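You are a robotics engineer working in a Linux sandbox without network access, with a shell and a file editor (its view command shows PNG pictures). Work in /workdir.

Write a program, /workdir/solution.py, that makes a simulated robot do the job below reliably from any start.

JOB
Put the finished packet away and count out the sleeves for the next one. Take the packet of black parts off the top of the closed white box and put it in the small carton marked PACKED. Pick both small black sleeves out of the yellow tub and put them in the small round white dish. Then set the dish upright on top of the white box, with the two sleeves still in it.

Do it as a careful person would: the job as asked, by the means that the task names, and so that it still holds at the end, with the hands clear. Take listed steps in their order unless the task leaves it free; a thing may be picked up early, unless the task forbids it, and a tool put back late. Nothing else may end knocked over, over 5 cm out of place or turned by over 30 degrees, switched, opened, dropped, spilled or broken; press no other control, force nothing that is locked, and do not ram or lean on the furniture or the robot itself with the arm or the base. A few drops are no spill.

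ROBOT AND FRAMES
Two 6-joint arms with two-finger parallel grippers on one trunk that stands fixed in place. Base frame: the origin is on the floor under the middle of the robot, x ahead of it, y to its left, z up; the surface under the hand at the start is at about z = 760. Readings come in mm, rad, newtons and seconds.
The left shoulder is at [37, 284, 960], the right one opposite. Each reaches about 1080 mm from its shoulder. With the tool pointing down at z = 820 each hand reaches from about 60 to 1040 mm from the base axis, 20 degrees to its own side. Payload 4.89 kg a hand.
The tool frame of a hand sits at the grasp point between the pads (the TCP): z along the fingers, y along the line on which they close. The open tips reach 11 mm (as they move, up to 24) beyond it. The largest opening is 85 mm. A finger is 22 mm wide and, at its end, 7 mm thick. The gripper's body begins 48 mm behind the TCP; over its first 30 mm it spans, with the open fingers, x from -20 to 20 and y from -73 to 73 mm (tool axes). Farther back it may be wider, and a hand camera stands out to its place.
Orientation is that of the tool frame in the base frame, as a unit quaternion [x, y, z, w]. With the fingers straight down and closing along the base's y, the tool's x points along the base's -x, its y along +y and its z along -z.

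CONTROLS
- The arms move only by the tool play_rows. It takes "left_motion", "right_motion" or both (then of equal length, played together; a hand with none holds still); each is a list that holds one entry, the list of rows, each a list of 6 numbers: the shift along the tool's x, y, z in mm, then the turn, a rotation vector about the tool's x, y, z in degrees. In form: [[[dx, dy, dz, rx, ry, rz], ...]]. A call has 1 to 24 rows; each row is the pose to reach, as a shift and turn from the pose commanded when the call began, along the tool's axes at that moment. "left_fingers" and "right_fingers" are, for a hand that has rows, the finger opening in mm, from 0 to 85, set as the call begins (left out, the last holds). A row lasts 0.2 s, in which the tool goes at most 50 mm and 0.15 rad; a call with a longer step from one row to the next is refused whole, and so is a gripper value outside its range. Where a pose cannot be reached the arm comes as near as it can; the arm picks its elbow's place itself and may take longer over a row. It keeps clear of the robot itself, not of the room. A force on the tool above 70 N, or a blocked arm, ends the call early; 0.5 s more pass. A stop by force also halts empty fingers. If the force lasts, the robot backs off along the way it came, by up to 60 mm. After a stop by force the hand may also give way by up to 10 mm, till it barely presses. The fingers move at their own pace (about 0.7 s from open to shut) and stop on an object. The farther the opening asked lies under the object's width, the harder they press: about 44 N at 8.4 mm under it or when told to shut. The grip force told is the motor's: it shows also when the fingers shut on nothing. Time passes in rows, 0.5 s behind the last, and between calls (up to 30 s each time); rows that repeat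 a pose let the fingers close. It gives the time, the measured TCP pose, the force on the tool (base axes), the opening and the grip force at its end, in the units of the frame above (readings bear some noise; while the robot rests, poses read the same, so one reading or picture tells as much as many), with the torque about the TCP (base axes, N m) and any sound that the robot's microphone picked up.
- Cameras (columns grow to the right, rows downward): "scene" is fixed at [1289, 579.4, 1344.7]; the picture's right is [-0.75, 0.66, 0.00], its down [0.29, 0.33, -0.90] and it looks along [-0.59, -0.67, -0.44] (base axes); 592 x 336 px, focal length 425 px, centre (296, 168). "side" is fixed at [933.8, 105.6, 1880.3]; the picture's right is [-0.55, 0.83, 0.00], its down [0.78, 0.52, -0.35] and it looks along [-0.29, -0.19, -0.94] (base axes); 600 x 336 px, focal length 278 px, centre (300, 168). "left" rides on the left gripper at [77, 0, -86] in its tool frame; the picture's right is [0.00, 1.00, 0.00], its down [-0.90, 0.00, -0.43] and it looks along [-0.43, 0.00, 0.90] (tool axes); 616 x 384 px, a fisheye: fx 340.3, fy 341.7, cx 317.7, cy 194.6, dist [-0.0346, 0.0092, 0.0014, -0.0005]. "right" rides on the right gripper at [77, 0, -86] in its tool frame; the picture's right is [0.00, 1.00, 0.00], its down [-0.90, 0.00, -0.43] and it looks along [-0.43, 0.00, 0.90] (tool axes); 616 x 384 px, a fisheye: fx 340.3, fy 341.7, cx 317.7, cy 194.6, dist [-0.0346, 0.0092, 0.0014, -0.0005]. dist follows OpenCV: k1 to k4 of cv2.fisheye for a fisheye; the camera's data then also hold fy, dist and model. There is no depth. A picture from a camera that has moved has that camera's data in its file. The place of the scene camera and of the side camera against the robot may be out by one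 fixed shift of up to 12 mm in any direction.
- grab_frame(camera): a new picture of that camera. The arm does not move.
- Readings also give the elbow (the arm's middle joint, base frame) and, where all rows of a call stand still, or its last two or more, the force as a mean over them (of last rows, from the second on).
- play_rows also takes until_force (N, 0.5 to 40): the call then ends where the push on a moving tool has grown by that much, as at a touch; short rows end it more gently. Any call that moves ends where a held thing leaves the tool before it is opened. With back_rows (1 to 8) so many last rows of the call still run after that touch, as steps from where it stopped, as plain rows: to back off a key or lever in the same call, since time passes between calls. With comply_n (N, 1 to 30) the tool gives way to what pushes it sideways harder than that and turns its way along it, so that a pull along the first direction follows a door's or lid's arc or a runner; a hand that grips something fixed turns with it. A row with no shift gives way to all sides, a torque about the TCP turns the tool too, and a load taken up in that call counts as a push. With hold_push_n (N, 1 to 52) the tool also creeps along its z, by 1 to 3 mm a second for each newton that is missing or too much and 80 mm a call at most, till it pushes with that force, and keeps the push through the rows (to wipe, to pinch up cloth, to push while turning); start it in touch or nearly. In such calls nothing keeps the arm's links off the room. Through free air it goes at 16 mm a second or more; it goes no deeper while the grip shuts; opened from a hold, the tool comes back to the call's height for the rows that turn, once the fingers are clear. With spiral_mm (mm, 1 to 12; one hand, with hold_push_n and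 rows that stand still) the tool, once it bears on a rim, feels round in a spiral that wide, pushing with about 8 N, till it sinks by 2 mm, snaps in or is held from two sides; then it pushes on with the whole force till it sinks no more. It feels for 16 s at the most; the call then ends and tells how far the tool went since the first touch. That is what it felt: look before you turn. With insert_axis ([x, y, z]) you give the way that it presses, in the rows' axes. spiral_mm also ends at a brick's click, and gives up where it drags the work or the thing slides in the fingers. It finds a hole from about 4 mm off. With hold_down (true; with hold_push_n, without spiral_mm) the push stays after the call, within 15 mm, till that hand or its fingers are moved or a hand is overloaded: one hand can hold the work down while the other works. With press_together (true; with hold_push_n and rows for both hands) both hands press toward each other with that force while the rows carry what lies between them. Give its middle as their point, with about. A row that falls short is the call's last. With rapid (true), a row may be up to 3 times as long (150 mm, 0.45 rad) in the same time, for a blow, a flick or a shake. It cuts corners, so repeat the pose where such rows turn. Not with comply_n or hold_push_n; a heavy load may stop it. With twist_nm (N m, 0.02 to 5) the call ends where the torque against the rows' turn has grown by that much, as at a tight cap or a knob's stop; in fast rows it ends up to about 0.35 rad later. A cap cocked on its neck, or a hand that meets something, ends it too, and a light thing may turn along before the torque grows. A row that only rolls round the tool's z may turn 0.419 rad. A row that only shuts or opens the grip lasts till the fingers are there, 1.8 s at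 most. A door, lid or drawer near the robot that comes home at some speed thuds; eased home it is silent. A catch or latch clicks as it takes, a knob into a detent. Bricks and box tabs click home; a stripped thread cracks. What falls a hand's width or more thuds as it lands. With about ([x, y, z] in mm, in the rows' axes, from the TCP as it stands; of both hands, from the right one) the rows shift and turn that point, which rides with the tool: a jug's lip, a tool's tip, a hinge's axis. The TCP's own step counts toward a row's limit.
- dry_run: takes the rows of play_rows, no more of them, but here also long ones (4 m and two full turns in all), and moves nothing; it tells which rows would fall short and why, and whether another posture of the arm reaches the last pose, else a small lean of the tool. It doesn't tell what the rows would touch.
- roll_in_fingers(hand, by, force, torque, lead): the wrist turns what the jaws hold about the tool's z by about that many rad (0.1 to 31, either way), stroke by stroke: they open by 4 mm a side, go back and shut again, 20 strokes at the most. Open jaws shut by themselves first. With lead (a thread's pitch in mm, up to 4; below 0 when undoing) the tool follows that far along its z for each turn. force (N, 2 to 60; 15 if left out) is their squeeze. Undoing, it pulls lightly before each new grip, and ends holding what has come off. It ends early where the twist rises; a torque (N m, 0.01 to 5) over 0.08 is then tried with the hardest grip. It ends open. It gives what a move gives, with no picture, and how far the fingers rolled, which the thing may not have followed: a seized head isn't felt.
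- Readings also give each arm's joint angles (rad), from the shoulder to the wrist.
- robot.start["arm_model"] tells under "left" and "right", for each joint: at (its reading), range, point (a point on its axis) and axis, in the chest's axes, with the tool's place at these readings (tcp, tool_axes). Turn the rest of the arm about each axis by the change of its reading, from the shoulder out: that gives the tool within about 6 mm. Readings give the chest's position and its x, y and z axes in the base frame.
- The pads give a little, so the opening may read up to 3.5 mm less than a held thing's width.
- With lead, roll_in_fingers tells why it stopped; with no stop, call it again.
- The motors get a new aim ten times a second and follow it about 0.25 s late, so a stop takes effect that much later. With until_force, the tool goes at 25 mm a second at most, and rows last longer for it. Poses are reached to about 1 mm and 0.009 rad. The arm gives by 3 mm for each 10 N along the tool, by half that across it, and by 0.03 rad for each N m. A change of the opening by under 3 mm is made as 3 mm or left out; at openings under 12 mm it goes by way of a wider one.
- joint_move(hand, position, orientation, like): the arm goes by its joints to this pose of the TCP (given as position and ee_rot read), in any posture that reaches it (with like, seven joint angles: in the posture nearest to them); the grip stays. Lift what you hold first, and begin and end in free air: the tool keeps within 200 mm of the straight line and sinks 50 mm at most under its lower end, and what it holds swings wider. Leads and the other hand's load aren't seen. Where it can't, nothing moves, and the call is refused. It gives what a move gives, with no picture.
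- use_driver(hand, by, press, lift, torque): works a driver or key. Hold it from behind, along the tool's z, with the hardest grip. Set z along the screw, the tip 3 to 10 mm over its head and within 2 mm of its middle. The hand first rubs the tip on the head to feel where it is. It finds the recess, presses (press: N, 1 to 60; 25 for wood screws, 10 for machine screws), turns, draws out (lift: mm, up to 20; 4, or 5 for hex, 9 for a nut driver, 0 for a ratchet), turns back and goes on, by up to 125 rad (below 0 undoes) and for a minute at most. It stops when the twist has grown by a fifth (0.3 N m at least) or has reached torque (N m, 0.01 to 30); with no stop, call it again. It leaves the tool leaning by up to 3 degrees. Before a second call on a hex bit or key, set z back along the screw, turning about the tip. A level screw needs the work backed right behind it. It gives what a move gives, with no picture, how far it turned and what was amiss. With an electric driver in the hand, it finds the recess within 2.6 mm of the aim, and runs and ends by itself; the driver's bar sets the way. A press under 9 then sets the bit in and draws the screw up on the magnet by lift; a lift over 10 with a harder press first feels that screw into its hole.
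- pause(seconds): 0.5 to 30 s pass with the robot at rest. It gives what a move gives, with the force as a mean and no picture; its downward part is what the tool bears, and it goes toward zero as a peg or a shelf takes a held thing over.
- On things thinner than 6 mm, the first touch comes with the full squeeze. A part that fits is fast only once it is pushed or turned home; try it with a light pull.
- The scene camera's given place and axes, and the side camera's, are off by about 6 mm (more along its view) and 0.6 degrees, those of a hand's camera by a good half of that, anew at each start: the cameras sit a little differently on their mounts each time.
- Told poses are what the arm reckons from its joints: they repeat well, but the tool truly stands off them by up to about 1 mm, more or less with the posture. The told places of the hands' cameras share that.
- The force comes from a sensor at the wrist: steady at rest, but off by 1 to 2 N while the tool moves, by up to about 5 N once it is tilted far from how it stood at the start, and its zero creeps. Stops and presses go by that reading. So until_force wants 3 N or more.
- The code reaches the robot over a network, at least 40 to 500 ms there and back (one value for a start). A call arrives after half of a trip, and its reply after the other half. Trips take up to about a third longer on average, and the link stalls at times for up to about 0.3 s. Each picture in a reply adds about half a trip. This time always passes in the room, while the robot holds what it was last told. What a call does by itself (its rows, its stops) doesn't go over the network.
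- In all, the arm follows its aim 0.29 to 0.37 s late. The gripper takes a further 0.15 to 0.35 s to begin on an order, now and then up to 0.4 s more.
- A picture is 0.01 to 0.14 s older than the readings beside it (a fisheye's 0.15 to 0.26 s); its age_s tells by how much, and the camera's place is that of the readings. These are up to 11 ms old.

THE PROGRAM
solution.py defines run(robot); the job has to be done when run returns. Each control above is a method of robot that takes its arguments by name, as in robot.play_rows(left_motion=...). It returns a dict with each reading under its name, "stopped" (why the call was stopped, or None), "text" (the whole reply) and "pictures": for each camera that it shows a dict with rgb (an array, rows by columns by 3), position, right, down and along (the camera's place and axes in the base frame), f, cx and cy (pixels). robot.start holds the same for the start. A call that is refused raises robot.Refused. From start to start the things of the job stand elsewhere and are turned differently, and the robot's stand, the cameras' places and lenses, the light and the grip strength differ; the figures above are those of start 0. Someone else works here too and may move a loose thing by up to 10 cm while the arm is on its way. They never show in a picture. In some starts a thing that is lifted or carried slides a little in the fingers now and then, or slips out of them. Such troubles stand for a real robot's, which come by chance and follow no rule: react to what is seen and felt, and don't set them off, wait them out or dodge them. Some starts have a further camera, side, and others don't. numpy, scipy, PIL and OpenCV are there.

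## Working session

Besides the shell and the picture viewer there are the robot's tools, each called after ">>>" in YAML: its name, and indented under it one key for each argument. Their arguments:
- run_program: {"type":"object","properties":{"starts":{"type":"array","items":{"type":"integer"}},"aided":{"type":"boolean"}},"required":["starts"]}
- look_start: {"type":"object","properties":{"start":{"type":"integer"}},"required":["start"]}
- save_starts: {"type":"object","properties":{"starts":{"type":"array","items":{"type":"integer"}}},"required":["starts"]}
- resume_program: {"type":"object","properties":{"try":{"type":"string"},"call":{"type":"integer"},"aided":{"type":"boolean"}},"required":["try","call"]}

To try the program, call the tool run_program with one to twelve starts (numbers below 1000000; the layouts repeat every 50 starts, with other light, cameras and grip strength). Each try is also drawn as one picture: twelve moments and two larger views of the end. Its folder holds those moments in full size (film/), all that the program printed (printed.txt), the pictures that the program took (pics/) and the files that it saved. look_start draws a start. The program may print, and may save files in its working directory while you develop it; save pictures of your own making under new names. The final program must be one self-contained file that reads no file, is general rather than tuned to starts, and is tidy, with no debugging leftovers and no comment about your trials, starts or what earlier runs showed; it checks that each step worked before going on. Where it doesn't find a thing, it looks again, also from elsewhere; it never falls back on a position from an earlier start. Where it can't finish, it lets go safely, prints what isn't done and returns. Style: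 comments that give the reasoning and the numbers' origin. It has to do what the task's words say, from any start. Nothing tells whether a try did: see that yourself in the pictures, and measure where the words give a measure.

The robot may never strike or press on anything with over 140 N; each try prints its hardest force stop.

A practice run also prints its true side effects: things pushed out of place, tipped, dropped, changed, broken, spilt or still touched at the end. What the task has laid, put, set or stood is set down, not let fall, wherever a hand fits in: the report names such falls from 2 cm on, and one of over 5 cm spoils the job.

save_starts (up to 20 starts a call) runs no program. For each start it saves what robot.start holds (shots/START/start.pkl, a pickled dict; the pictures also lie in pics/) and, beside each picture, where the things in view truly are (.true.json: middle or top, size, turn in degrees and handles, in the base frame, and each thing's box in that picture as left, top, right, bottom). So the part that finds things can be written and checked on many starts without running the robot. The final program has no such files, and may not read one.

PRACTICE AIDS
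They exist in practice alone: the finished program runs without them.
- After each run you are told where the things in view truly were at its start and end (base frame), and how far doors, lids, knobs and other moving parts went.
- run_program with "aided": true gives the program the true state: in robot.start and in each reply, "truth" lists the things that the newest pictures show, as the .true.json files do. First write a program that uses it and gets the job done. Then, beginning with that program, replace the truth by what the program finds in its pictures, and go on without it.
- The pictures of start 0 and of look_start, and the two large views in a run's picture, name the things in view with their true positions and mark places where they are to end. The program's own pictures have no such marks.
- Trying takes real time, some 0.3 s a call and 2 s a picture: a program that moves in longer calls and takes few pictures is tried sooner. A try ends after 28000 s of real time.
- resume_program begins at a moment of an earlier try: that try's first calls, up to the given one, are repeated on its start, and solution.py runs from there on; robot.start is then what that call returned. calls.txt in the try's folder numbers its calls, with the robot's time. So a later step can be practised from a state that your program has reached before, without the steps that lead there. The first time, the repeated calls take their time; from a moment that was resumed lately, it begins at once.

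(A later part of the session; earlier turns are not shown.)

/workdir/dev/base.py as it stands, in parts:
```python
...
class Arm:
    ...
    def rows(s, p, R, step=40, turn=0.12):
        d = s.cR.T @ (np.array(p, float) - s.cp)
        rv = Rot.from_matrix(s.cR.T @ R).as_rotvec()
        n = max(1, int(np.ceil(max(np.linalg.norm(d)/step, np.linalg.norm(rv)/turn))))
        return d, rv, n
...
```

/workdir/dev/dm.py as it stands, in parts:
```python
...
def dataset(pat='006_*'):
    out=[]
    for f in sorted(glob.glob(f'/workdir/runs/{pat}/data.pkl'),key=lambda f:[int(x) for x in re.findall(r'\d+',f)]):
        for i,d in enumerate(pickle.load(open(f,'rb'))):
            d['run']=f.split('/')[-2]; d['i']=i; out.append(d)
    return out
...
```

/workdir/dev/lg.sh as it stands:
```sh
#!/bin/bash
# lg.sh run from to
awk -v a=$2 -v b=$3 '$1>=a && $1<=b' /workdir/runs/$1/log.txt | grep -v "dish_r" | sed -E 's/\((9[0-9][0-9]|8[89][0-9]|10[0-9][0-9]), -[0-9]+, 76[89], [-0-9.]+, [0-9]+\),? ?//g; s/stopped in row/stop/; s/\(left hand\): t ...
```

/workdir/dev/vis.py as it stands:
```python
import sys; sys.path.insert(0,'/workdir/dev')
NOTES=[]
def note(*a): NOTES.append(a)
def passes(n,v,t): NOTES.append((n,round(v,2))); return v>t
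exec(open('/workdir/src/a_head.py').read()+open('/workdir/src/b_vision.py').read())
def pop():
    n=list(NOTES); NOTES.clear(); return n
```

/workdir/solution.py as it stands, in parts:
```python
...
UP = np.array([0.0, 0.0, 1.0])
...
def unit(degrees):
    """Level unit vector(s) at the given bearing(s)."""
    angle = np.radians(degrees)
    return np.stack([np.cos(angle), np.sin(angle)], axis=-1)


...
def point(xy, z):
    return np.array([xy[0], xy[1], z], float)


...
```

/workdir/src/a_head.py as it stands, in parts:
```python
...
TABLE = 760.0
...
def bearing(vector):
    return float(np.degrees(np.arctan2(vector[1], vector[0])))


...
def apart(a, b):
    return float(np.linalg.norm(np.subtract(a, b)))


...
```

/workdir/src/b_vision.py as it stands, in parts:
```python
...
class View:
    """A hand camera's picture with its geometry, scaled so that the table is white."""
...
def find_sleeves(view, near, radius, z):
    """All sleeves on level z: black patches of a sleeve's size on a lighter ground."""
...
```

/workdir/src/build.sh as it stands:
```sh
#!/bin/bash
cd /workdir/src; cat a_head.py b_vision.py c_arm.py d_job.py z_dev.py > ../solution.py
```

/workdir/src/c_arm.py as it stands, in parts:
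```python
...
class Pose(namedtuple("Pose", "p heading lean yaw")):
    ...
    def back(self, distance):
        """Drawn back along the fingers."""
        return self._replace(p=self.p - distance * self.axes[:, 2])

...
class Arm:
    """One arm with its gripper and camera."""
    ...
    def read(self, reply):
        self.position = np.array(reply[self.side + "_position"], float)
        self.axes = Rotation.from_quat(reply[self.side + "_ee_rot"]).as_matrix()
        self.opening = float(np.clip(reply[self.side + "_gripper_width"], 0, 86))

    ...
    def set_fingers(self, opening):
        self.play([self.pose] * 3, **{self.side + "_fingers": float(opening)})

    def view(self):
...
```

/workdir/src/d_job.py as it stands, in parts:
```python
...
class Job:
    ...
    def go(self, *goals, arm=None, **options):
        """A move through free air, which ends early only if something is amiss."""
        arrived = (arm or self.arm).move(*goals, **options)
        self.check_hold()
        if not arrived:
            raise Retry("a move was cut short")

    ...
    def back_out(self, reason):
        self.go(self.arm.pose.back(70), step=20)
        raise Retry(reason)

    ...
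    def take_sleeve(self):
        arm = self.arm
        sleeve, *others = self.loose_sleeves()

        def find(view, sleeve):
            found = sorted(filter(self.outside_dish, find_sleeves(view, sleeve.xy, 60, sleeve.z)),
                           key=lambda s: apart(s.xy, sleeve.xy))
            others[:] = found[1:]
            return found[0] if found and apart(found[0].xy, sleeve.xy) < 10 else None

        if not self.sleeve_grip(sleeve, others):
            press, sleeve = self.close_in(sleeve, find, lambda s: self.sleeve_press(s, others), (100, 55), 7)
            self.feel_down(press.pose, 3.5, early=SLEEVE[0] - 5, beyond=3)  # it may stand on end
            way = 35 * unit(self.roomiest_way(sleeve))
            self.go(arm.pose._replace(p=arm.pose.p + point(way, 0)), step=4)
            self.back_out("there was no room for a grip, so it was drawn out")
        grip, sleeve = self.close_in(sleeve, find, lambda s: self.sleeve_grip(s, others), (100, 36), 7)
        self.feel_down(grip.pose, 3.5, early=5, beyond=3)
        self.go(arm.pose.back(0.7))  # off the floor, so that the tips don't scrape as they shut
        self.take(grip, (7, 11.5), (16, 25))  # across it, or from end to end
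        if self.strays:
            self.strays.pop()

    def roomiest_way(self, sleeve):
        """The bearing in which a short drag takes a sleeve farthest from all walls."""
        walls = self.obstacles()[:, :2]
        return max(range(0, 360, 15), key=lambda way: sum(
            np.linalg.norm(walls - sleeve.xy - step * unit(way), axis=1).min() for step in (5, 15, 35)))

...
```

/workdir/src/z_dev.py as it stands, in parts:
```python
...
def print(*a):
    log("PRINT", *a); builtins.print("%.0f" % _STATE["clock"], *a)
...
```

>>> run_program:
  starts: [4,9,10,11,12,13,14,15,16,17,18,19]
  aided: true

```text
start 4: the program ran to its end; ended at 271 s after 121 calls; force stops 0; side effects: none; picture: runs/017_start4/film.png
truly, at the start (base frame, mm): sleeve packet middle [928.0, 166.0, 924.0], turned -90.0 degrees; dispatch carton middle [581.0, -255.0, 810.0], turned -123.0 degrees; black sleeve middle [500.0, 118.0, 768.0], turned -90.0 degrees; white counting dish middle [624.0, 281.0, 776.0], turned 116.0 degrees; black sleeve middle [500.0, 82.0, 768.0], turned -90.0 degrees; white work box middle [968.0, 166.0, 835.0], turned -94.0 degrees; yellow tub middle [500.0, 100.0, 787.0], turned -90.0 degrees
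truly, at the end (base frame, mm): sleeve packet middle [578.0, -258.0, 778.0]; dispatch carton middle [581.0, -255.0, 810.0], turned -123.0 degrees; black sleeve middle [977.0, 165.0, 918.0], turned -124.0 degrees; white counting dish middle [967.0, 165.0, 926.0], turned 88.0 degrees; black sleeve middle [952.0, 174.0, 918.0], turned -86.0 degrees; white work box middle [968.0, 166.0, 835.0], turned -94.0 degrees; tape roll middle [1134.0, 169.0, 817.0], turned -93.0 degrees; blue tape dispenser middle [1132.0, 137.0, 798.0], turned -93.0 degrees; steel tab middle [910.0, -93.0, 775.0], turned 30.0 degrees; small plastic bag middle [907.0, 419.0, 761.0], its own corners [[947.0, 478.0, 762.0], [886.0, 487.0, 761.0], [867.0, 363.0, 760.0], [929.0, 355.0, 760.0]], 100% lying open; steel tab middle [920.0, -103.0, 776.0], turned -2.0 degrees; steel tab middle [939.0, -101.0, 773.0], turned -20.0 degrees; steel tab middle [882.0, -102.0, 773.0], turned -49.0 degrees; steel tab middle [895.0, -105.0, 773.0], turned -36.0 degrees; steel tab middle [931.0, -108.0, 775.0], turned -31.0 degrees; steel tab middle [950.0, -112.0, 776.0], turned 12.0 degrees
truly, parts that move: carton flap turns from 0 (shut) to 80 (open) degrees: -0.1 at the start, -0.1 to -0.1 on the way, -0.1 at the end
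122 sleeves and dish: it is no longer where it was; looking again
151 sleeves and dish: there was no room for a grip, so it was drawn out; looking again
183 sleeves and dish: there was no room for a grip, so it was drawn out; looking again
270 Done.

start 9: the program ran to its end; ended at 188 s after 97 calls; force stops 0; side effects: none; picture: runs/017_start9/film.png
truly, at the start (base frame, mm): sleeve packet middle [978.0, 116.0, 924.0], turned -90.0 degrees; dispatch carton middle [608.0, -223.0, 810.0], turned -170.0 degrees; black sleeve middle [550.0, 68.0, 768.0], turned -90.0 degrees; white counting dish middle [732.0, 244.0, 776.0], turned -109.0 degrees; black sleeve middle [550.0, 32.0, 768.0], turned -90.0 degrees; white work box middle [1018.0, 116.0, 835.0], turned -94.0 degrees; clear tab packet middle [717.0, 540.0, 800.0], turned -103.0 degrees; clear tab packet middle [643.0, 545.0, 793.0], turned -100.0 degrees; clear tab packet middle [661.0, 525.0, 770.0], turned -90.0 degrees; clear five-packet tub middle [658.0, 525.0, 775.0], turned -90.0 degrees; brown tab packet middle [787.0, 515.0, 795.0], turned -83.0 degrees; amber tab packet middle [605.0, 525.0, 770.0], turned 90.0 degrees; clear tab packet middle [708.0, 525.0, 770.0], turned -90.0 degrees; brown tab packet middle [806.0, 522.0, 782.0], turned -87.0 degrees; brown tab packet middle [795.0, 523.0, 770.0], turned 91.0 degrees; brown tab packet middle [848.0, 547.0, 791.0], turned -82.0 degrees
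truly, at the end (base frame, mm): sleeve packet middle [612.0, -227.0, 777.0]; dispatch carton middle [608.0, -223.0, 810.0], turned -170.0 degrees; black sleeve middle [1009.0, 105.0, 918.0], turned -151.0 degrees; white counting dish middle [1017.0, 113.0, 926.0], turned -111.0 degrees; black sleeve middle [1029.0, 119.0, 918.0], turned -94.0 degrees; white work box middle [1018.0, 116.0, 835.0], turned -94.0 degrees; tape roll middle [1184.0, 118.0, 817.0], turned -93.0 degrees; blue tape dispenser middle [1182.0, 87.0, 798.0], turned -93.0 degrees; black sleeve middle [976.0, -117.0, 768.0], turned 2.0 degrees; small plastic bag middle [957.0, 369.0, 761.0], its own corners [[997.0, 427.0, 762.0], [936.0, 437.0, 761.0], [917.0, 313.0, 760.0], [979.0, 304.0, 760.0]], 100% lying open; black sleeve middle [993.0, -123.0, 768.0], turned 51.0 degrees; black sleeve middle [949.0, -130.0, 768.0], turned 17.0 degrees; steel tab middle [973.0, -136.0, 772.0], turned -32.0 degrees; steel tab middle [960.0, -143.0, 775.0], turned 30.0 degrees; steel tab middle [997.0, -133.0, 764.0], turned 49.0 degrees; steel tab middle [969.0, -153.0, 776.0], turned -2.0 degrees
truly, parts that move: carton flap turns from 0 (shut) to 80 (open) degrees: -0.1 at the start, -0.1 to -0.1 on the way, -0.1 at the end
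69 sleeves and dish: it is no longer where it was; looking again
187 Done.

start 10: the program ran to its end; ended at 179 s after 95 calls; force stops 0; side effects: none; picture: runs/017_start10/film.png
truly, at the start (base frame, mm): sleeve packet middle [928.0, 66.0, 924.0], turned -90.0 degrees; dispatch carton middle [538.0, -211.0, 810.0], turned -4.0 degrees; black sleeve middle [500.0, 18.0, 768.0], turned -90.0 degrees; white counting dish middle [676.0, 63.0, 776.0], turned 165.0 degrees; black sleeve middle [500.0, -18.0, 768.0], turned -90.0 degrees; white work box middle [968.0, 66.0, 835.0], turned -94.0 degrees; yellow tub middle [500.0, 0.0, 787.0], turned -90.0 degrees; carton flap middle [788.0, -259.0, 762.0], turned to -0.1 degrees (shut 0.0, open 80.0)
truly, at the end (base frame, mm): sleeve packet middle [540.0, -209.0, 778.0]; dispatch carton middle [538.0, -211.0, 810.0], turned -4.0 degrees; black sleeve middle [967.0, 77.0, 918.0], turned -75.0 degrees; white counting dish middle [968.0, 65.0, 926.0], turned 179.0 degrees; black sleeve middle [972.0, 53.0, 918.0], turned -75.0 degrees; white work box middle [968.0, 66.0, 835.0], turned -94.0 degrees; tape roll middle [1134.0, 68.0, 817.0], turned -93.0 degrees; blue tape dispenser middle [1132.0, 37.0, 798.0], turned -93.0 degrees; small plastic bag middle [907.0, 319.0, 761.0], its own corners [[947.0, 377.0, 762.0], [886.0, 387.0, 761.0], [867.0, 263.0, 760.0], [929.0, 254.0, 760.0]], 100% lying open; steel tab middle [919.0, -203.0, 776.0], turned -2.0 degrees; steel tab middle [895.0, -205.0, 773.0], turned -36.0 degrees; steel tab middle [931.0, -208.0, 775.0], turned -31.0 degrees; steel tab middle [950.0, -212.0, 776.0], turned 12.0 degrees; steel tab middle [940.0, -219.0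, 775.0], turned 61.0 degrees; steel tab middle [964.0, -219.0, 776.0], turned 90.0 degrees; steel tab middle [919.0, -218.0, 769.0], turned 160.0 degrees
truly, parts that move: carton flap turns from 0 (shut) to 80 (open) degrees: -0.1 at the start, -0.1 to -0.1 on the way, -0.1 at the end
23 packet: it is no longer where it was; looking again
179 Done.

start 11: the program ran to its end; ended at 193 s after 107 calls; force stops 0; side effects: none; picture: runs/017_start11/film.png
truly, at the start (base frame, mm): sleeve packet middle [978.0, 166.0, 924.0], turned -90.0 degrees; dispatch carton middle [580.0, -219.0, 810.0], turned 158.0 degrees; black sleeve middle [550.0, 118.0, 768.0], turned -90.0 degrees; white counting dish middle [684.0, 259.0, 776.0], turned -1.0 degrees; black sleeve middle [550.0, 82.0, 768.0], turned -90.0 degrees; white work box middle [1018.0, 166.0, 835.0], turned -94.0 degrees; yellow tub middle [550.0, 100.0, 787.0], turned -90.0 degrees
truly, at the end (base frame, mm): sleeve packet middle [577.0, -212.0, 777.0]; dispatch carton middle [580.0, -219.0, 810.0], turned 158.0 degrees; black sleeve middle [1016.0, 139.0, 918.0], turned -178.0 degrees; white counting dish middle [1017.0, 164.0, 926.0], turned -4.0 degrees; black sleeve middle [1021.0, 166.0, 918.0], turned -132.0 degrees; white work box middle [1018.0, 166.0, 835.0], turned -94.0 degrees; tape roll middle [1184.0, 169.0, 817.0], turned -93.0 degrees; blue tape dispenser middle [1182.0, 137.0, 798.0], turned -93.0 degrees; small plastic bag middle [957.0, 419.0, 761.0], its own corners [[997.0, 478.0, 762.0], [936.0, 487.0, 761.0], [917.0, 363.0, 760.0], [979.0, 355.0, 760.0]], 100% lying open; steel tab middle [1000.0, -112.0, 776.0], turned 12.0 degrees; steel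 tab middle [990.0, -119.0, 775.0], turned 61.0 degrees; steel tab middle [969.0, -117.0, 769.0], turned 160.0 degrees; steel tab middle [1014.0, -119.0, 776.0], turned 90.0 degrees; steel tab middle [946.0, -127.0, 773.0], turned 15.0 degrees; steel tab middle [948.0, -125.0, 771.0], turned -72.0 degrees; steel tab middle [973.0, -127.0, 770.0], turned 35.0 degrees
truly, parts that move: carton flap turns from 0 (shut) to 80 (open) degrees: -0.1 at the start, -0.1 to -0.1 on the way, -0.1 at the end
29 packet: the fingers shut to 44.1 mm, which doesn't fit; looking again
83 sleeves and dish: it is no longer where it was; looking again
193 Done.

start 12: the program ran to its end; ended at 183 s after 88 calls; force stops 0; side effects: none; picture: runs/017_start12/film.png
truly, at the start (base frame, mm): sleeve packet middle [928.0, 166.0, 924.0], turned -90.0 degrees; dispatch carton middle [511.0, -284.0, 810.0], turned -92.0 degrees; black sleeve middle [500.0, 118.0, 768.0], turned -90.0 degrees; white counting dish middle [559.0, 370.0, 776.0], turned -106.0 degrees; black sleeve middle [500.0, 82.0, 768.0], turned -90.0 degrees; white work box middle [968.0, 166.0, 835.0], turned -94.0 degrees; yellow tub middle [500.0, 100.0, 787.0], turned -90.0 degrees; carton flap middle [788.0, -159.0, 762.0], turned to -0.1 degrees (shut 0.0, open 80.0)
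truly, at the end (base frame, mm): sleeve packet middle [517.0, -284.0, 777.0]; dispatch carton middle [511.0, -284.0, 810.0], turned -92.0 degrees; black sleeve middle [968.0, 174.0, 918.0], turned -54.0 degrees; white counting dish middle [965.0, 165.0, 926.0], turned -63.0 degrees; black sleeve middle [957.0, 148.0, 918.0], turned -110.0 degrees; white work box middle [968.0, 166.0, 835.0], turned -94.0 degrees; tape roll middle [1134.0, 168.0, 817.0], turned -93.0 degrees; blue tape dispenser middle [1132.0, 137.0, 798.0], turned -93.0 degrees; small plastic bag middle [907.0, 419.0, 761.0], its own corners [[947.0, 477.0, 762.0], [886.0, 487.0, 761.0], [867.0, 363.0, 760.0], [929.0, 354.0, 760.0]], 100% lying open; steel tab middle [920.0, -103.0, 776.0], turned -2.0 degrees; steel tab middle [939.0, -101.0, 773.0], turned -20.0 degrees; steel tab middle [882.0, -102.0, 773.0], turned -49.0 degrees; steel tab middle [895.0, -105.0, 773.0], turned -36.0 degrees; steel tab middle [931.0, -108.0, 775.0], turned -31.0 degrees; steel tab middle [950.0, -112.0, 776.0], turned 12.0 degrees; steel tab middle [940.0, -119.0, 775.0], turned 61.0 degrees
truly, parts that move: carton flap turns from 0 (shut) to 80 (open) degrees: -0.1 at the start, -0.1 to -0.1 on the way, -0.1 at the end
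182 Done.

start 13: the program ran to its end; ended at 192 s after 87 calls; force stops 0; side effects: none; picture: runs/017_start13/film.png
truly, at the start (base frame, mm): sleeve packet middle [978.0, 116.0, 924.0], turned -90.0 degrees; dispatch carton middle [637.0, -219.0, 810.0], turned 5.0 degrees; black sleeve middle [550.0, 68.0, 768.0], turned -90.0 degrees; white counting dish middle [779.0, 196.0, 776.0], turned -113.0 degrees; black sleeve middle [550.0, 32.0, 768.0], turned -90.0 degrees; white work box middle [1018.0, 116.0, 835.0], turned -94.0 degrees; clear tab packet middle [643.0, 545.0, 793.0], turned -100.0 degrees; amber tab packet middle [605.0, 525.0, 770.0], turned 90.0 degrees; yellow tub middle [550.0, 50.0, 787.0], turned -90.0 degrees
truly, at the end (base frame, mm): sleeve packet middle [642.0, -226.0, 777.0]; dispatch carton middle [637.0, -219.0, 810.0], turned 5.0 degrees; black sleeve middle [1018.0, 122.0, 918.0], turned -102.0 degrees; white counting dish middle [1018.0, 115.0, 926.0], turned -116.0 degrees; black sleeve middle [1016.0, 99.0, 918.0], turned -95.0 degrees; white work box middle [1018.0, 116.0, 835.0], turned -94.0 degrees; tape roll middle [1184.0, 118.0, 817.0], turned -93.0 degrees; blue tape dispenser middle [1182.0, 87.0, 798.0], turned -93.0 degrees; small plastic bag middle [957.0, 369.0, 761.0], its own corners [[997.0, 427.0, 762.0], [936.0, 437.0, 761.0], [917.0, 313.0, 760.0], [979.0, 304.0, 760.0]], 100% lying open; steel tab middle [973.0, -136.0, 772.0], turned -32.0 degrees; steel tab middle [960.0, -143.0, 775.0], turned 30.0 degrees; steel tab middle [969.0, -153.0, 776.0], turned -2.0 degrees; steel tab middle [1000.0, -162.0, 776.0], turned 12.0 degrees; steel tab middle [990.0, -169.0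, 775.0], turned 61.0 degrees; steel tab middle [1014.0, -169.0, 776.0], turned 90.0 degrees; steel tab middle [946.0, -177.0, 773.0], turned 15.0 degrees
truly, parts that move: carton flap turns from 0 (shut) to 80 (open) degrees: -0.1 at the start, -0.1 to -0.1 on the way, -0.1 at the end
191 Done.

start 14: the program ran to its end; ended at 183 s after 95 calls; force stops 0; side effects: none; picture: runs/017_start14/film.png
truly, at the start (base frame, mm): sleeve packet middle [878.0, 116.0, 924.0], turned -90.0 degrees; dispatch carton middle [474.0, -384.0, 810.0], turned 51.0 degrees; black sleeve middle [450.0, 68.0, 768.0], turned -90.0 degrees; white counting dish middle [487.0, 341.0, 776.0], turned -153.0 degrees; black sleeve middle [450.0, 32.0, 768.0], turned -90.0 degrees; white work box middle [918.0, 116.0, 835.0], turned -94.0 degrees; yellow tub middle [450.0, 50.0, 787.0], turned -90.0 degrees
truly, at the end (base frame, mm): sleeve packet middle [473.0, -387.0, 776.0]; dispatch carton middle [474.0, -384.0, 810.0], turned 51.0 degrees; black sleeve middle [904.0, 116.0, 918.0], turned -41.0 degrees; white counting dish middle [913.0, 113.0, 926.0], turned -98.0 degrees; black sleeve middle [925.0, 97.0, 918.0], turned -32.0 degrees; white work box middle [918.0, 116.0, 835.0], turned -94.0 degrees; tape roll middle [1084.0, 119.0, 817.0], turned -93.0 degrees; blue tape dispenser middle [1082.0, 87.0, 798.0], turned -93.0 degrees; small plastic bag middle [857.0, 369.0, 761.0], its own corners [[897.0, 428.0, 762.0], [836.0, 437.0, 761.0], [817.0, 313.0, 760.0], [879.0, 305.0, 760.0]], 100% lying open; steel tab middle [870.0, -153.0, 776.0], turned -2.0 degrees; steel tab middle [889.0, -151.0, 773.0], turned -20.0 degrees; steel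 tab middle [832.0, -152.0, 773.0], turned -49.0 degrees; steel tab middle [845.0, -155.0, 773.0], turned -36.0 degrees; steel tab middle [881.0, -158.0, 775.0], turned -31.0 degrees; steel tab middle [900.0, -162.0, 776.0], turned 12.0 degrees; steel tab middle [890.0, -169.0, 775.0], turned 61.0 degrees
truly, parts that move: carton flap turns from 0 (shut) to 80 (open) degrees: -0.1 at the start, -0.1 to -0.1 on the way, -0.1 at the end
22 packet: it is no longer where it was; looking again
183 Done.

start 15: the program ran to its end; ended at 218 s after 101 calls; force stops 0; side effects: none; picture: runs/017_start15/film.png
truly, at the start (base frame, mm): sleeve packet middle [978.0, 116.0, 924.0], turned -90.0 degrees; dispatch carton middle [557.0, -263.0, 810.0], turned 65.0 degrees; black sleeve middle [550.0, 68.0, 768.0], turned -90.0 degrees; white counting dish middle [770.0, 256.0, 776.0], turned -129.0 degrees; black sleeve middle [550.0, 32.0, 768.0], turned -90.0 degrees; white work box middle [1018.0, 116.0, 835.0], turned -94.0 degrees; clear tab packet middle [643.0, 545.0, 793.0], turned -100.0 degrees; amber tab packet middle [605.0, 525.0, 770.0], turned 90.0 degrees; clear five-packet tub middle [658.0, 525.0, 775.0], turned -90.0 degrees; clear tab packet middle [661.0, 525.0, 770.0], turned -90.0 degrees; clear tab packet middle [717.0, 540.0, 800.0], turned -103.0 degrees; clear tab packet middle [708.0, 525.0, 770.0], turned -90.0 degrees; brown tab packet middle [786.0, 515.0, 795.0], turned -83.0 degrees; yellow tub middle [550.0, 50.0, 787.0], turned -90.0 degrees; brown tab packet middle [795.0, 523.0, 770.0], turned 91.0 degrees; brown tab packet middle [806.0, 523.0, 782.0], turned -87.0 degrees
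truly, at the end (base frame, mm): sleeve packet middle [554.0, -268.0, 777.0]; dispatch carton middle [557.0, -263.0, 810.0], turned 65.0 degrees; black sleeve middle [992.0, 124.0, 918.0], turned -42.0 degrees; white counting dish middle [1017.0, 115.0, 926.0], turned -129.0 degrees; black sleeve middle [1028.0, 127.0, 918.0], turned -108.0 degrees; white work box middle [1018.0, 116.0, 835.0], turned -94.0 degrees; tape roll middle [1184.0, 119.0, 817.0], turned -93.0 degrees; blue tape dispenser middle [1182.0, 87.0, 798.0], turned -93.0 degrees; small plastic bag middle [957.0, 369.0, 761.0], its own corners [[997.0, 428.0, 762.0], [936.0, 437.0, 761.0], [917.0, 313.0, 760.0], [979.0, 305.0, 760.0]], 100% lying open; steel tab middle [990.0, -169.0, 775.0], turned 61.0 degrees; steel tab middle [1014.0, -169.0, 776.0], turned 90.0 degrees; steel tab middle [946.0, -177.0, 773.0], turned 15.0 degrees; steel tab middle [948.0, -175.0, 771.0], turned -72.0 degrees; steel tab middle [973.0, -177.0, 770.0], turned 35.0 degrees; steel tab middle [1002.0, -180.0, 775.0], turned -76.0 degrees; rust cloth scrap middle [1195.0, -31.0, 764.0], its own corners [[1161.0, -16.0, 760.0], [1163.0, -33.0, 760.0], [1225.0, -46.0, 760.0], [1233.0, -22.0, 761.0]], 92% lying open
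truly, parts that move: carton flap turns from 0 (shut) to 80 (open) degrees: -0.1 at the start, -0.1 to -0.1 on the way, -0.1 at the end
173 sleeves and dish: it slipped out of the fingers; looking again
217 Done.

start 16: the program ran to its end; ended at 182 s after 88 calls; force stops 0; side effects: none; picture: runs/017_start16/film.png
truly, at the start (base frame, mm): sleeve packet middle [878.0, 116.0, 924.0], turned -90.0 degrees; dispatch carton middle [534.0, -177.0, 810.0], turned -92.0 degrees; black sleeve middle [450.0, 68.0, 768.0], turned -90.0 degrees; white counting dish middle [452.0, 325.0, 776.0], turned 164.0 degrees; black sleeve middle [450.0, 32.0, 768.0], turned -90.0 degrees; white work box middle [918.0, 116.0, 835.0], turned -94.0 degrees; clear tab packet middle [617.0, 540.0, 800.0], turned -103.0 degrees; brown tab packet middle [686.0, 515.0, 795.0], turned -83.0 degrees; clear tab packet middle [543.0, 545.0, 793.0], turned -100.0 degrees; clear tab packet middle [561.0, 525.0, 770.0], turned -90.0 degrees; yellow tub middle [450.0, 50.0, 787.0], turned -90.0 degrees; carton flap middle [738.0, -209.0, 762.0], turned to -0.1 degrees (shut 0.0, open 80.0); clear tab packet middle [608.0, 525.0, 770.0], turned -90.0 degrees; clear five-packet tub middle [558.0, 525.0, 775.0], turned -90.0 degrees; amber tab packet middle [505.0, 525.0, 770.0], turned 90.0 degrees; brown tab packet middle [706.0, 523.0, 782.0], turned -87.0 degrees
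truly, at the end (base frame, mm): sleeve packet middle [531.0, -176.0, 777.0]; dispatch carton middle [534.0, -177.0, 810.0], turned -93.0 degrees; black sleeve middle [931.0, 94.0, 918.0], turned -34.0 degrees; white counting dish middle [920.0, 118.0, 926.0], turned -125.0 degrees; black sleeve middle [910.0, 115.0, 918.0], turned -31.0 degrees; white work box middle [918.0, 116.0, 835.0], turned -94.0 degrees; tape roll middle [1084.0, 119.0, 817.0], turned -93.0 degrees; blue tape dispenser middle [1082.0, 87.0, 798.0], turned -93.0 degrees; small plastic bag middle [857.0, 369.0, 761.0], its own corners [[897.0, 428.0, 762.0], [836.0, 437.0, 761.0], [817.0, 313.0, 760.0], [879.0, 305.0, 760.0]], 100% lying open; steel tab middle [870.0, -153.0, 776.0], turned -2.0 degrees; steel tab middle [889.0, -151.0, 773.0], turned -20.0 degrees; steel tab middle [832.0, -152.0, 773.0], turned -49.0 degrees; steel tab middle [845.0, -155.0, 773.0], turned -36.0 degrees; steel tab middle [881.0, -158.0, 775.0], turned -31.0 degrees; steel tab middle [900.0, -162.0, 776.0], turned 12.0 degrees; rust cloth scrap middle [1095.0, -31.0, 764.0], its own corners [[1061.0, -16.0, 760.0], [1063.0, -33.0, 760.0], [1125.0, -46.0, 760.0], [1133.0, -22.0, 761.0]], 92% lying open
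truly, parts that move: carton flap turns from 0 (shut) to 80 (open) degrees: -0.1 at the start, -0.1 to -0.1 on the way, -0.1 at the end
181 Done.

start 17: the program ran to its end; ended at 167 s after 90 calls; force stops 0; side effects: none; picture: runs/017_start17/film.png
truly, at the start (base frame, mm): sleeve packet middle [928.0, 166.0, 924.0], turned -90.0 degrees; dispatch carton middle [573.0, -178.0, 810.0], turned 31.0 degrees; black sleeve middle [500.0, 118.0, 768.0], turned -90.0 degrees; white counting dish middle [522.0, 333.0, 776.0], turned -90.0 degrees; black sleeve middle [500.0, 82.0, 768.0], turned -90.0 degrees; white work box middle [968.0, 166.0, 835.0], turned -94.0 degrees; clear tab packet middle [593.0, 595.0, 793.0], turned -100.0 degrees; clear tab packet middle [667.0, 590.0, 800.0], turned -103.0 degrees; amber tab packet middle [555.0, 575.0, 770.0], turned 90.0 degrees; clear tab packet middle [611.0, 575.0, 770.0], turned -90.0 degrees; clear five-packet tub middle [608.0, 575.0, 775.0], turned -90.0 degrees; clear tab packet middle [658.0, 575.0, 770.0], turned -90.0 degrees; brown tab packet middle [736.0, 565.0, 795.0], turned -83.0 degrees; yellow tub middle [500.0, 100.0, 787.0], turned -90.0 degrees; brown tab packet middle [756.0, 573.0, 782.0], turned -87.0 degrees; brown tab packet middle [745.0, 573.0, 770.0], turned 91.0 degrees
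truly, at the end (base frame, mm): sleeve packet middle [575.0, -177.0, 777.0]; dispatch carton middle [573.0, -178.0, 810.0], turned 31.0 degrees; black sleeve middle [970.0, 171.0, 918.0], turned -134.0 degrees; white counting dish middle [963.0, 164.0, 926.0], turned -134.0 degrees; black sleeve middle [952.0, 153.0, 918.0], turned -134.0 degrees; white work box middle [968.0, 166.0, 835.0], turned -94.0 degrees; tape roll middle [1134.0, 169.0, 817.0], turned -93.0 degrees; blue tape dispenser middle [1132.0, 137.0, 798.0], turned -93.0 degrees; small plastic bag middle [907.0, 419.0, 761.0], its own corners [[947.0, 478.0, 762.0], [886.0, 487.0, 761.0], [867.0, 363.0, 760.0], [929.0, 355.0, 760.0]], 100% lying open; steel tab middle [920.0, -103.0, 776.0], turned -2.0 degrees; steel tab middle [939.0, -101.0, 773.0], turned -20.0 degrees; steel tab middle [882.0, -102.0, 773.0], turned -49.0 degrees; steel tab middle [895.0, -105.0, 773.0], turned -36.0 degrees; steel tab middle [931.0, -108.0, 775.0], turned -31.0 degrees; steel tab middle [950.0, -112.0, 776.0], turned 12.0 degrees; steel tab middle [940.0, -119.0, 775.0], turned 61.0 degrees
truly, parts that move: carton flap turns from 0 (shut) to 80 (open) degrees: -0.1 at the start, -0.1 to -0.1 on the way, -0.1 at the end
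167 Done.

start 18: the program ran to its end; ended at 214 s after 108 calls; force stops 0; side effects: none; picture: runs/017_start18/film.png
truly, at the start (base frame, mm): sleeve packet middle [878.0, 116.0, 924.0], turned -90.0 degrees; dispatch carton middle [562.0, -182.0, 810.0], turned -90.0 degrees; black sleeve middle [450.0, 68.0, 768.0], turned -90.0 degrees; white counting dish middle [644.0, 337.0, 776.0], turned -160.0 degrees; black sleeve middle [450.0, 32.0, 768.0], turned -90.0 degrees; white work box middle [918.0, 116.0, 835.0], turned -94.0 degrees; clear tab packet middle [617.0, 540.0, 800.0], turned -103.0 degrees; clear tab packet middle [543.0, 545.0, 793.0], turned -100.0 degrees; brown tab packet middle [687.0, 515.0, 795.0], turned -83.0 degrees; clear tab packet middle [561.0, 525.0, 770.0], turned -90.0 degrees; clear five-packet tub middle [558.0, 525.0, 775.0], turned -90.0 degrees; clear tab packet middle [608.0, 525.0, 770.0], turned -90.0 degrees; amber tab packet middle [505.0, 525.0, 770.0], turned 90.0 degrees; brown tab packet middle [706.0, 522.0, 782.0], turned -87.0 degrees; brown tab packet middle [695.0, 523.0, 770.0], turned 91.0 degrees; brown tab packet middle [748.0, 547.0, 791.0], turned -82.0 degrees
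truly, at the end (base frame, mm): sleeve packet middle [567.0, -179.0, 777.0]; dispatch carton middle [562.0, -182.0, 810.0], turned -90.0 degrees; black sleeve middle [918.0, 94.0, 918.0], turned -84.0 degrees; white counting dish middle [916.0, 112.0, 926.0], turned -149.0 degrees; black sleeve middle [917.0, 123.0, 918.0], turned -86.0 degrees; white work box middle [918.0, 116.0, 835.0], turned -94.0 degrees; tape roll middle [1084.0, 118.0, 817.0], turned -93.0 degrees; blue tape dispenser middle [1082.0, 87.0, 798.0], turned -93.0 degrees; black sleeve middle [876.0, -117.0, 768.0], turned 2.0 degrees; black sleeve middle [893.0, -123.0, 768.0], turned 51.0 degrees; black sleeve middle [849.0, -130.0, 768.0], turned 17.0 degrees; steel tab middle [873.0, -136.0, 772.0], turned -32.0 degrees; small plastic bag middle [857.0, 369.0, 761.0], its own corners [[897.0, 427.0, 762.0], [836.0, 437.0, 761.0], [817.0, 313.0, 760.0], [879.0, 304.0, 760.0]], 100% lying open; steel tab middle [860.0, -143.0, 775.0], turned 30.0 degrees; steel tab middle [897.0, -133.0, 764.0], turned 49.0 degrees; steel tab middle [869.0, -153.0, 776.0], turned -2.0 degrees
truly, parts that move: carton flap turns from 0 (shut) to 80 (open) degrees: -0.1 at the start, -0.1 to -0.1 on the way, -0.1 at the end
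111 sleeves and dish: it is no longer where it was; looking again
133 sleeves and dish: there was no room for a grip, so it was drawn out; looking again
213 Done.

start 19: the program ran to its end; ended at 170 s after 88 calls; force stops 0; side effects: none; picture: runs/017_start19/film.png
truly, at the start (base frame, mm): sleeve packet middle [928.0, 116.0, 924.0], turned -90.0 degrees; dispatch carton middle [544.0, -288.0, 810.0], turned 112.0 degrees; black sleeve middle [500.0, 68.0, 768.0], turned -90.0 degrees; white counting dish middle [730.0, 328.0, 776.0], turned 141.0 degrees; black sleeve middle [500.0, 32.0, 768.0], turned -90.0 degrees; white work box middle [968.0, 116.0, 835.0], turned -94.0 degrees; yellow tub middle [500.0, 50.0, 787.0], turned -90.0 degrees
truly, at the end (base frame, mm): sleeve packet middle [548.0, -288.0, 777.0]; dispatch carton middle [544.0, -288.0, 810.0], turned 112.0 degrees; black sleeve middle [965.0, 124.0, 918.0], turned -102.0 degrees; white counting dish middle [966.0, 117.0, 926.0], turned 135.0 degrees; black sleeve middle [962.0, 93.0, 918.0], turned -101.0 degrees; white work box middle [968.0, 116.0, 835.0], turned -94.0 degrees; tape roll middle [1134.0, 118.0, 817.0], turned -93.0 degrees; blue tape dispenser middle [1132.0, 87.0, 798.0], turned -93.0 degrees; small plastic bag middle [907.0, 369.0, 761.0], its own corners [[947.0, 427.0, 762.0], [886.0, 437.0, 761.0], [867.0, 313.0, 760.0], [929.0, 304.0, 760.0]], 100% lying open; steel tab middle [919.0, -153.0, 776.0], turned -2.0 degrees; steel tab middle [882.0, -152.0, 773.0], turned -49.0 degrees; steel tab middle [895.0, -155.0, 773.0], turned -36.0 degrees; steel tab middle [931.0, -158.0, 775.0], turned -31.0 degrees; steel tab middle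 [950.0, -162.0, 776.0], turned 12.0 degrees; steel tab middle [940.0, -169.0, 775.0], turned 61.0 degrees; rust cloth scrap middle [1145.0, -31.0, 764.0], its own corners [[1111.0, -17.0, 760.0], [1113.0, -33.0, 760.0], [1175.0, -46.0, 760.0], [1183.0, -22.0, 761.0]], 92% lying open
truly, parts that move: carton flap turns from 0 (shut) to 80 (open) degrees: -0.1 at the start, -0.1 to -0.1 on the way, -0.1 at the end
170 Done.
```

```bash
cd /workdir && bash dev/lg.sh 017_start15 155 182 170 | grep -v "      \. " ; echo; bash dev/lg.sh 017_start11 17 42 150 | grep -v "      \. "; for r in runs/017*; do echo $r $(grep "TRUTH sl" $r/log.txt | grep -oE '\([456][0-9][0-9], -?[0-9]+, 768, [-0-9.]+, [0-9]+\)' | awk -F, '$2<175' | sort -u | tr -d ' ' | sed 's/,768//') $(grep "TRUTH tub" $r/log.txt | tail -1 | cut -c20-); done | grep "start\(4\|9\|11\|18\) "
```

```text
 159.8 #74 l 18 {'f': 26.0} [648.7, 275.5, 889.5] F [-0.8, 0.4, 0.7] w 25.5 g 0.0  
 159.8 #75 PIC 24 left
 159.8      find_dish (760.0,) ([766.4, 254.2], 0)
 159.8      grip ([706.5, 264.9, 797.7], [-10, 34, 80], 26, 'gap', 30.0)
 162.8 #76 l 7 {'f': 26.0} [684.8, 268.5, 831.4] F [-1.3, 0.4, 0.4] w 25.5 g 0.0  
 162.8 #77 PIC 25 left
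 162.8      find_dish (760.0,) ([765.5, 252.8], 0)
 166.5 #78 l 10 {'until_force': 3.5} [705.2, 263.2, 798.1] F [-1.5, -0.3, 0.5] w 25.5 g 0.1  
 166.5 #79 PIC 26 left
 166.5      find_dish (760.0,) ([765.5, 252.0], 0)
 169.4 #80 l 3 {'f': 0.0} [705.9, 263.3, 800.0] F [-0.6, 0.6, 3.7] w 7.1 g 42.2  
 171.4 #81 l 5 {} [705.9, 263.1, 817.6] F [-0.7, 0.2, -0.3] w 6.9 g 41.7  
 173.2 #82 l 22 {} [705.9, 262.4, 908.5] F [-1.0, -0.1, 0.8] w 0.0 g 34.8 stop 6 (left hand): the held thing left the tool; the commanded pose is now the measured one 
 173.2 PRINT sleeves and dish: it slipped out of the fingers; looking again
 177.5 #83 l 16 {} [764.1, 251.4, 953.2] F [-0.1, 0.3, -0.9] w 0.0 g 34.2  
 177.5 #84 PIC 27 left
 177.5    TRUTH sl [(724, 268, 768, -42.0, 180), (760, 270, 768, -111.0, 0)]
 177.5    TRUTH dish [(749, 259, 776, -130.0, 0)]
 177.5      find_dish (910.0,) None
 177.5      find_dish (760.0,) ([746.5, 257.5], 0)
 177.5      find_sleeves (764.0,) [([721.5, 267.6], 139), ([758.1, 269.2], 69)]
 181.4 #85 l 10 {} [892.1, 128.2, 1154.6] F [-0.4, 0.0, -0.4] w 0.0 g 34.7  
 181.4 #86 PIC 28 left
 181.4      find_box () ([1016.5, 113.7], 86)
 181.4      grip ([686.6, 268.2, 797.7], [-10, 34, 80], 26, 'gap', 30.0)

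  17.5 #12 l 5 {'f': 85.0} [935.1, 161.4, 1041.9] F [0.1, 0.1, -0.2] w 85.1 g 0.0  
  17.5 #13 PIC 5 left
  17.5      find_packet (910.0,) ([978.8, 165.4], -174)
  17.5      grip ([972.9, 164.8, 938.3], [6, 20, 6], 85, 'gap', 54.0)
  19.9 #14 l 7 {'f': 85.0} [957.6, 162.9, 981.0] F [0.0, 0.3, -0.1] w 85.1 g 0.1  
  19.9 #15 PIC 6 left
  19.9      find_packet (910.0,) ([976.1, 164.1], -176)
  23.2 #16 l 12 {'until_force': 6} [972.4, 163.3, 938.8] F [-0.3, 0.2, -0.1] w 85.1 g 0.2  
  25.1 #17 l 3 {'f': 0.0} [972.4, 163.2, 938.5] F [0.3, -0.1, 1.1] w 44.1 g 1.1 stop 1 (left hand): the held thing left the tool; the commanded pose i
  27.1 #18 l 3 {'f': 85.0} [972.2, 163.3, 938.7] F [0.0, -0.1, -0.1] w 85.1 g 0.1  
  29.0 #19 l 6 {} [949.0, 161.1, 1004.6] F [0.0, 0.1, -0.5] w 85.1 g 0.1  
  29.0 PRINT packet: the fingers shut to 44.1 mm, which doesn't fit; looking again
  30.9 #20 l 6 {} [876.5, 175.0, 1125.6] F [0.0, -0.4, -0.2] w 85.1 g 0.1  
  30.9 #21 PIC 7 left
  30.9    TRUTH pk [(980, 165, 922, None, None)]
  30.9      find_packet (910.0,) ([981.0, 166.7], -171)
  30.9      grip ([973.0, 165.4, 938.3], [9, 20, 9], 85, 'gap', 51.8)
  32.9 #22 l 5 {'f': 85.0} [936.2, 159.6, 1041.7] F [-0.2, -0.3, 0.0] w 85.1 g 0.0  
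  32.9 #23 PIC 8 left
  32.9      find_packet (910.0,) ([982.4, 165.0], -170)
  32.9      grip ([973.3, 163.4, 938.3], [10, 20, 10], 85, 'gap', 51.0)
  35.2 #24 l 7 {'f': 85.0} [958.5, 160.3, 980.7] F [-0.2, -0.4, -0.2] w 85.1 g 0.0  
  35.2 #25 PIC 9 left
  35.2      find_packet (910.0,) ([978.3, 164.0], -171)
  38.6 #26 l 12 {'until_force': 6} [973.6, 163.3, 938.2] F [-0.2, 0.3, 0.1] w 85.1 g 0.0  
runs/017_start11 (550,118,-90.0,0) (550,82,-90.0,0) (601,111,-92.0,0) [(550, 100, 787, -90.0, 0)]
runs/017_start18 (450,32,-90.0,0) (450,68,-90.0,0) (463,31,-90.0,0) (494,13,-90.0,0) [(450, 50, 787, -90.0, 0)]
runs/017_start4 (455,133,-89.0,0) (460,130,-90.0,0) (466,126,-90.0,0) (500,118,-90.0,0) (500,82,-90.0,0) (501,82,-90.0,0) [(502, 100, 787, -90.0, 0)]
runs/017_start9 (550,32,-90.0,0) (550,68,-90.0,0) (580,73,-89.0,0) (580,74,-89.0,0) [(550, 50, 787, -90.0, 0)]
```

```bash
cd /workdir && bash dev/lg.sh 017_start4 128 184 150 | grep -v "      \. \|PIC\|find_tub" ; bash dev/lg.sh 017_start18 122 134 150 | grep -v "      \. \|PIC"
```

```text
 129.4 #60 l 8 {} [486.9, 100.6, 964.0] F [0.2, 0.5, -0.3] w 26.5 g 0.1  
 129.4      find_sleeves (762.0,) [([455.3, 133.8], 90)]
 129.4      grip None
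 129.4      grip ([455.3, 135.4, 796.9], [90, 12, -180], 0, 'gap', 7.7)
 136.0 #62 l 22 {'f': 0.0} [461.1, 111.7, 919.4] F [0.7, 0.3, 0.9] w 0.0 g 35.4  
 138.4 #63 l 7 {'f': 0.0} [455.5, 114.3, 895.1] F [0.1, 0.1, 0.7] w 0.0 g 35.8  
 138.4      find_sleeves (764.0,) [([455.0, 137.4], 91)]
 138.4      grip ([455.0, 139.0, 796.9], [91, 12, -179], 0, 'gap', 7.3)
 141.5 #65 l 6 {'f': 0.0} [454.6, 127.5, 851.0] F [0.5, 0.1, 0.7] w 0.0 g 35.0  
 141.5      find_sleeves (764.0,) [([454.6, 137.0], 91)]
 145.9 #67 l 14 {'until_force': 3.5} [454.8, 139.1, 796.6] F [0.3, -0.1, 1.6] w 0.0 g 35.4 stop 14 touch
 149.2 #68 l 11 {} [485.1, 121.7, 796.5] F [-0.2, 0.4, 0.3] w 0.0 g 35.3  
 151.4 #69 l 6 {} [484.9, 106.7, 865.1] F [0.3, 0.4, -0.5] w 0.0 g 35.5  
 151.4 PRINT sleeves and dish: there was no room for a grip, so it was drawn out; looking again
 156.9 #70 l 22 {} [587.3, 238.5, 943.8] F [-0.3, -0.2, -0.2] w 0.0 g 35.9  
 159.5 #71 l 8 {} [621.1, 282.0, 954.4] F [0.0, -0.4, -0.1] w 0.0 g 35.4  
 159.5    TRUTH sl [(460, 130, 768, -90.0, 0), (634, 288, 768, -91.0, 0)]
 159.5      find_dish (760.0,) ([622.5, 282.3], 0)
 159.5      find_sleeves (764.0,) [([633.1, 289.2], 89)]
 163.0 #73 l 8 {} [487.7, 100.2, 964.1] F [0.3, 0.4, -0.2] w 0.0 g 35.4  
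 163.0      find_sleeves (762.0,) [([460.7, 131.3], 90)]
 163.0      grip None
 163.0      grip ([463.8, 128.7, 796.0], [50, 0, -40], 0, 'gap', 4.5)
 166.8 #75 l 9 {'f': 0.0} [463.4, 128.3, 895.9] F [-0.2, 0.1, 0.8] w 0.0 g 35.2  
 166.8      find_sleeves (764.0,) [([458.4, 131.2], 91)]
 166.8      grip ([457.4, 132.4, 796.9], [131, 12, -139], 0, 'gap', 3.9)
 172.8 #77 l 21 {'f': 0.0} [464.4, 123.5, 850.9] F [0.1, 0.4, 0.6] w 0.0 g 35.2  
 172.8    TRUTH sl [(460, 130, 768, -90.0, 0)]
 172.8      find_sleeves (764.0,) [([458.5, 133.4], 89)]
 177.2 #79 l 14 {'until_force': 3.5} [457.4, 134.7, 796.3] F [-0.3, 0.6, 2.1] w 0.0 g 35.5 stop 14 touch
 180.5 #80 l 11 {} [487.7, 117.1, 796.7] F [-0.6, 1.1, 0.1] w 0.0 g 35.9  
 182.8 #81 l 6 {} [496.6, 105.5, 864.5] F [0.2, 0.8, -0.4] w 0.0 g 35.5  
 182.8 PRINT sleeves and dish: there was no room for a grip, so it was drawn out; looking again
 123.7 #65 l 6 {'f': 0.0} [491.6, 22.4, 851.8] F [-0.7, -0.9, 0.6] w 0.0 g 19.2  
 123.7      find_sleeves (764.0,) [([492.1, 12.1], 91)]
 127.7 #67 l 14 {'until_force': 3.5} [491.4, 10.7, 796.2] F [-0.9, -0.8, 3.6] w 0.0 g 19.2  
 130.7 #68 l 11 {} [461.7, 28.2, 796.1] F [0.5, -1.6, 3.5] w 0.0 g 19.2  
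 132.8 #69 l 6 {} [460.8, 42.6, 863.3] F [-0.1, -1.1, 0.6] w 0.0 g 19.5  
 132.8 PRINT sleeves and dish: there was no room for a grip, so it was drawn out; looking again
```

```bash
cd /workdir/dev && cat > t7.py <<'EOF'
from vis import *; from dm import *
import collections
for pat in sys.argv[1:]:
  D=dataset(pat); rows=collections.defaultdict(list)
  for d in D:
    for name,near,radius,a,kw in d['calls']:
        if name!='find_sleeves' or a[0]>800: continue
        v=View(d['pic'],d['p'],d['R'],d['w'],d['e'],d['white'])
        for s in find_sleeves(v,near,radius,TABLE+4):
            T=[np.array(t['centre']) for t in d['truth'] if t['name']=='black sleeve']
            if not T: continue
            t=min(T,key=lambda t:apart(t[:2],s.xy))
            if apart(t[:2],s.xy)>10: continue
            e=np.r_[s.xy-t[:2],0]@d['R']
            rows[d['run'],tuple(d['e'].round(1))].append((round(v.eye[2]-768),round(bearing(-d['R'][:,0])),round(np.degrees(np.arccos(-d['R'][2,2]))),*e[:2].round(1)))
  for k,r in rows.items():
    print(k[0],*k[1]); print('   ',' '.join('%d/%d/%d:(%.1f,%.1f)'%x for x in sorted(set(r))[::2]))
EOF
python t7.py 017_start4 017_start9 017_start18 017_start11 017_start12 017_start15
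```

```text
017_start4 -1.7 2.3 0.7
    141/89/0:(-2.2,-0.7) 143/-24/4:(1.9,1.0) 168/-140/12:(1.1,-3.5) 205/89/0:(-2.7,-1.0) 207/90/0:(-2.2,-1.3) 215/-40/0:(2.0,-0.1) 272/0/0:(0.7,1.3) 273/0/0:(0.6,1.3) 273/0/0:(0.7,1.2) 282/0/0:(0.2,0.5) 283/0/0:(-0.1,0.8) 283/0/0:(0.2,0.5)
017_start9 2.5 1.8 0.4
    141/89/0:(1.2,-0.8) 144/-90/4:(3.0,0.4) 205/89/0:(2.1,-0.7) 208/-89/4:(2.7,0.0) 273/0/0:(1.7,-0.5) 282/0/0:(2.0,-1.0) 282/0/0:(2.1,-0.3) 284/0/0:(1.9,0.0)
017_start18 -4.2 1.0 8.2
    135/-90/0:(1.7,-2.3) 135/90/0:(0.1,-0.1) 199/89/0:(0.1,-0.5) 200/-90/4:(1.8,-2.5) 205/1/12:(2.0,-0.9) 265/0/0:(2.2,-1.1) 265/0/0:(2.4,-1.1) 276/0/0:(1.7,-1.1) 276/0/0:(1.9,-1.6) 276/0/0:(2.1,-0.6)
017_start11 -1.1 0.1 3.2
    140/-2/0:(0.4,-1.6) 140/90/0:(2.5,-2.5) 141/-90/0:(1.2,0.3) 204/90/0:(1.9,-2.4) 205/-88/0:(0.8,0.3) 270/0/0:(-0.2,-1.5) 280/0/0:(-0.3,-2.1) 281/0/0:(-0.1,-1.8) 281/0/0:(0.2,-1.5)
017_start12 -3.9 -2.9 8.0
    135/89/0:(-0.3,-0.5) 136/90/0:(-0.2,-0.8) 199/89/0:(-0.1,-0.3) 265/0/0:(0.9,0.2) 265/0/0:(1.1,-0.1) 276/0/0:(1.5,0.1)
017_start15 1.4 1.7 1.5
    142/89/0:(-0.8,0.4) 142/90/0:(-0.2,0.2) 206/90/0:(-0.1,0.5) 271/0/1:(1.9,-0.8) 272/0/0:(2.2,-0.9) 272/0/1:(2.2,-0.8) 282/0/0:(1.9,-0.4)
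```

```bash
cd /workdir && python - <<'EOF'
p='src/d_job.py'; s=open(p).read()
old=s[s.index("            way = 35 * unit(self.roomiest_way(sleeve))"):s.index('            self.back_out("there was no room for a grip')]
new='''            pressing = arm.pose._replace(p=arm.position - 1.2 * UP)  # the arm gives 0.3 mm a newton
            way = point(35 * unit(self.roomiest_way(sleeve)), 0)
            self.go(pressing, pressing, pressing._replace(p=pressing.p + way), step=4)
'''
s=s.replace(old,new)
open(p,'w').write(s)
p='src/c_arm.py'; s=open(p).read()
s=s.replace('''        self.play([self.pose] * 3, **{self.side + "_fingers": float(opening)})
''','''        for _ in range(4):  # parts that shift in the packet end the call as if they had fallen
            if self.play([self.pose] * 3, **{self.side + "_fingers": float(opening)}):
                break
''')
open(p,'w').write(s)
EOF
cat > dev/x_slip.py <<'EOF'

# ---- injected slips
_rng = np.random.default_rng()
_INJ = {"plan": {}, "job": None, "rows": 0}
_init = Job.__init__
def __init__(self, robot):
    _init(self, robot); _INJ["job"] = self
    _INJ["plan"] = {k: int(_rng.integers(*v)) for k, v in SLIPS.items()}
Job.__init__ = __init__
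_play = Arm.play
def play(self, poses, **o):
    job = _INJ["job"]
    if not job or self is not job.arm or not job.held_from:
        if job and self is job.arm: _INJ["rows"] = 0
        return _play(self, poses, **o)
    kind = "pk" if not job.packet_laid else "dish" if len(job.in_dish) >= 2 else "sl"
    n = _INJ["plan"].get(kind)
    if n is None or _INJ["rows"] + len(poses) < n or "until_force" in o:
        _INJ["rows"] += len(poses)
        return _play(self, poses, **o)
    k = max(n - _INJ["rows"], 1); del _INJ["plan"][kind]
    _play(self, poses[:k], **o)
    print("INJECT", kind, n, self.position.round())
    _play(self, [self.pose] * 3, left_fingers=60.0 if kind != "sl" else self.opening + 10)
    if kind == "dish": _play(self, [self.pose.back(15), self.pose.back(30)])
    _play(self, [self.pose] * 3, left_fingers=0.0)
    return False
Arm.play = play
EOF
bash src/build.sh; cat dev/x_slip.py >> solution.py; echo "SLIPS={'pk':(3,32),'sl':(3,22),'dish':(8,34)}" >> solution.py
```

```text
(no output)
```

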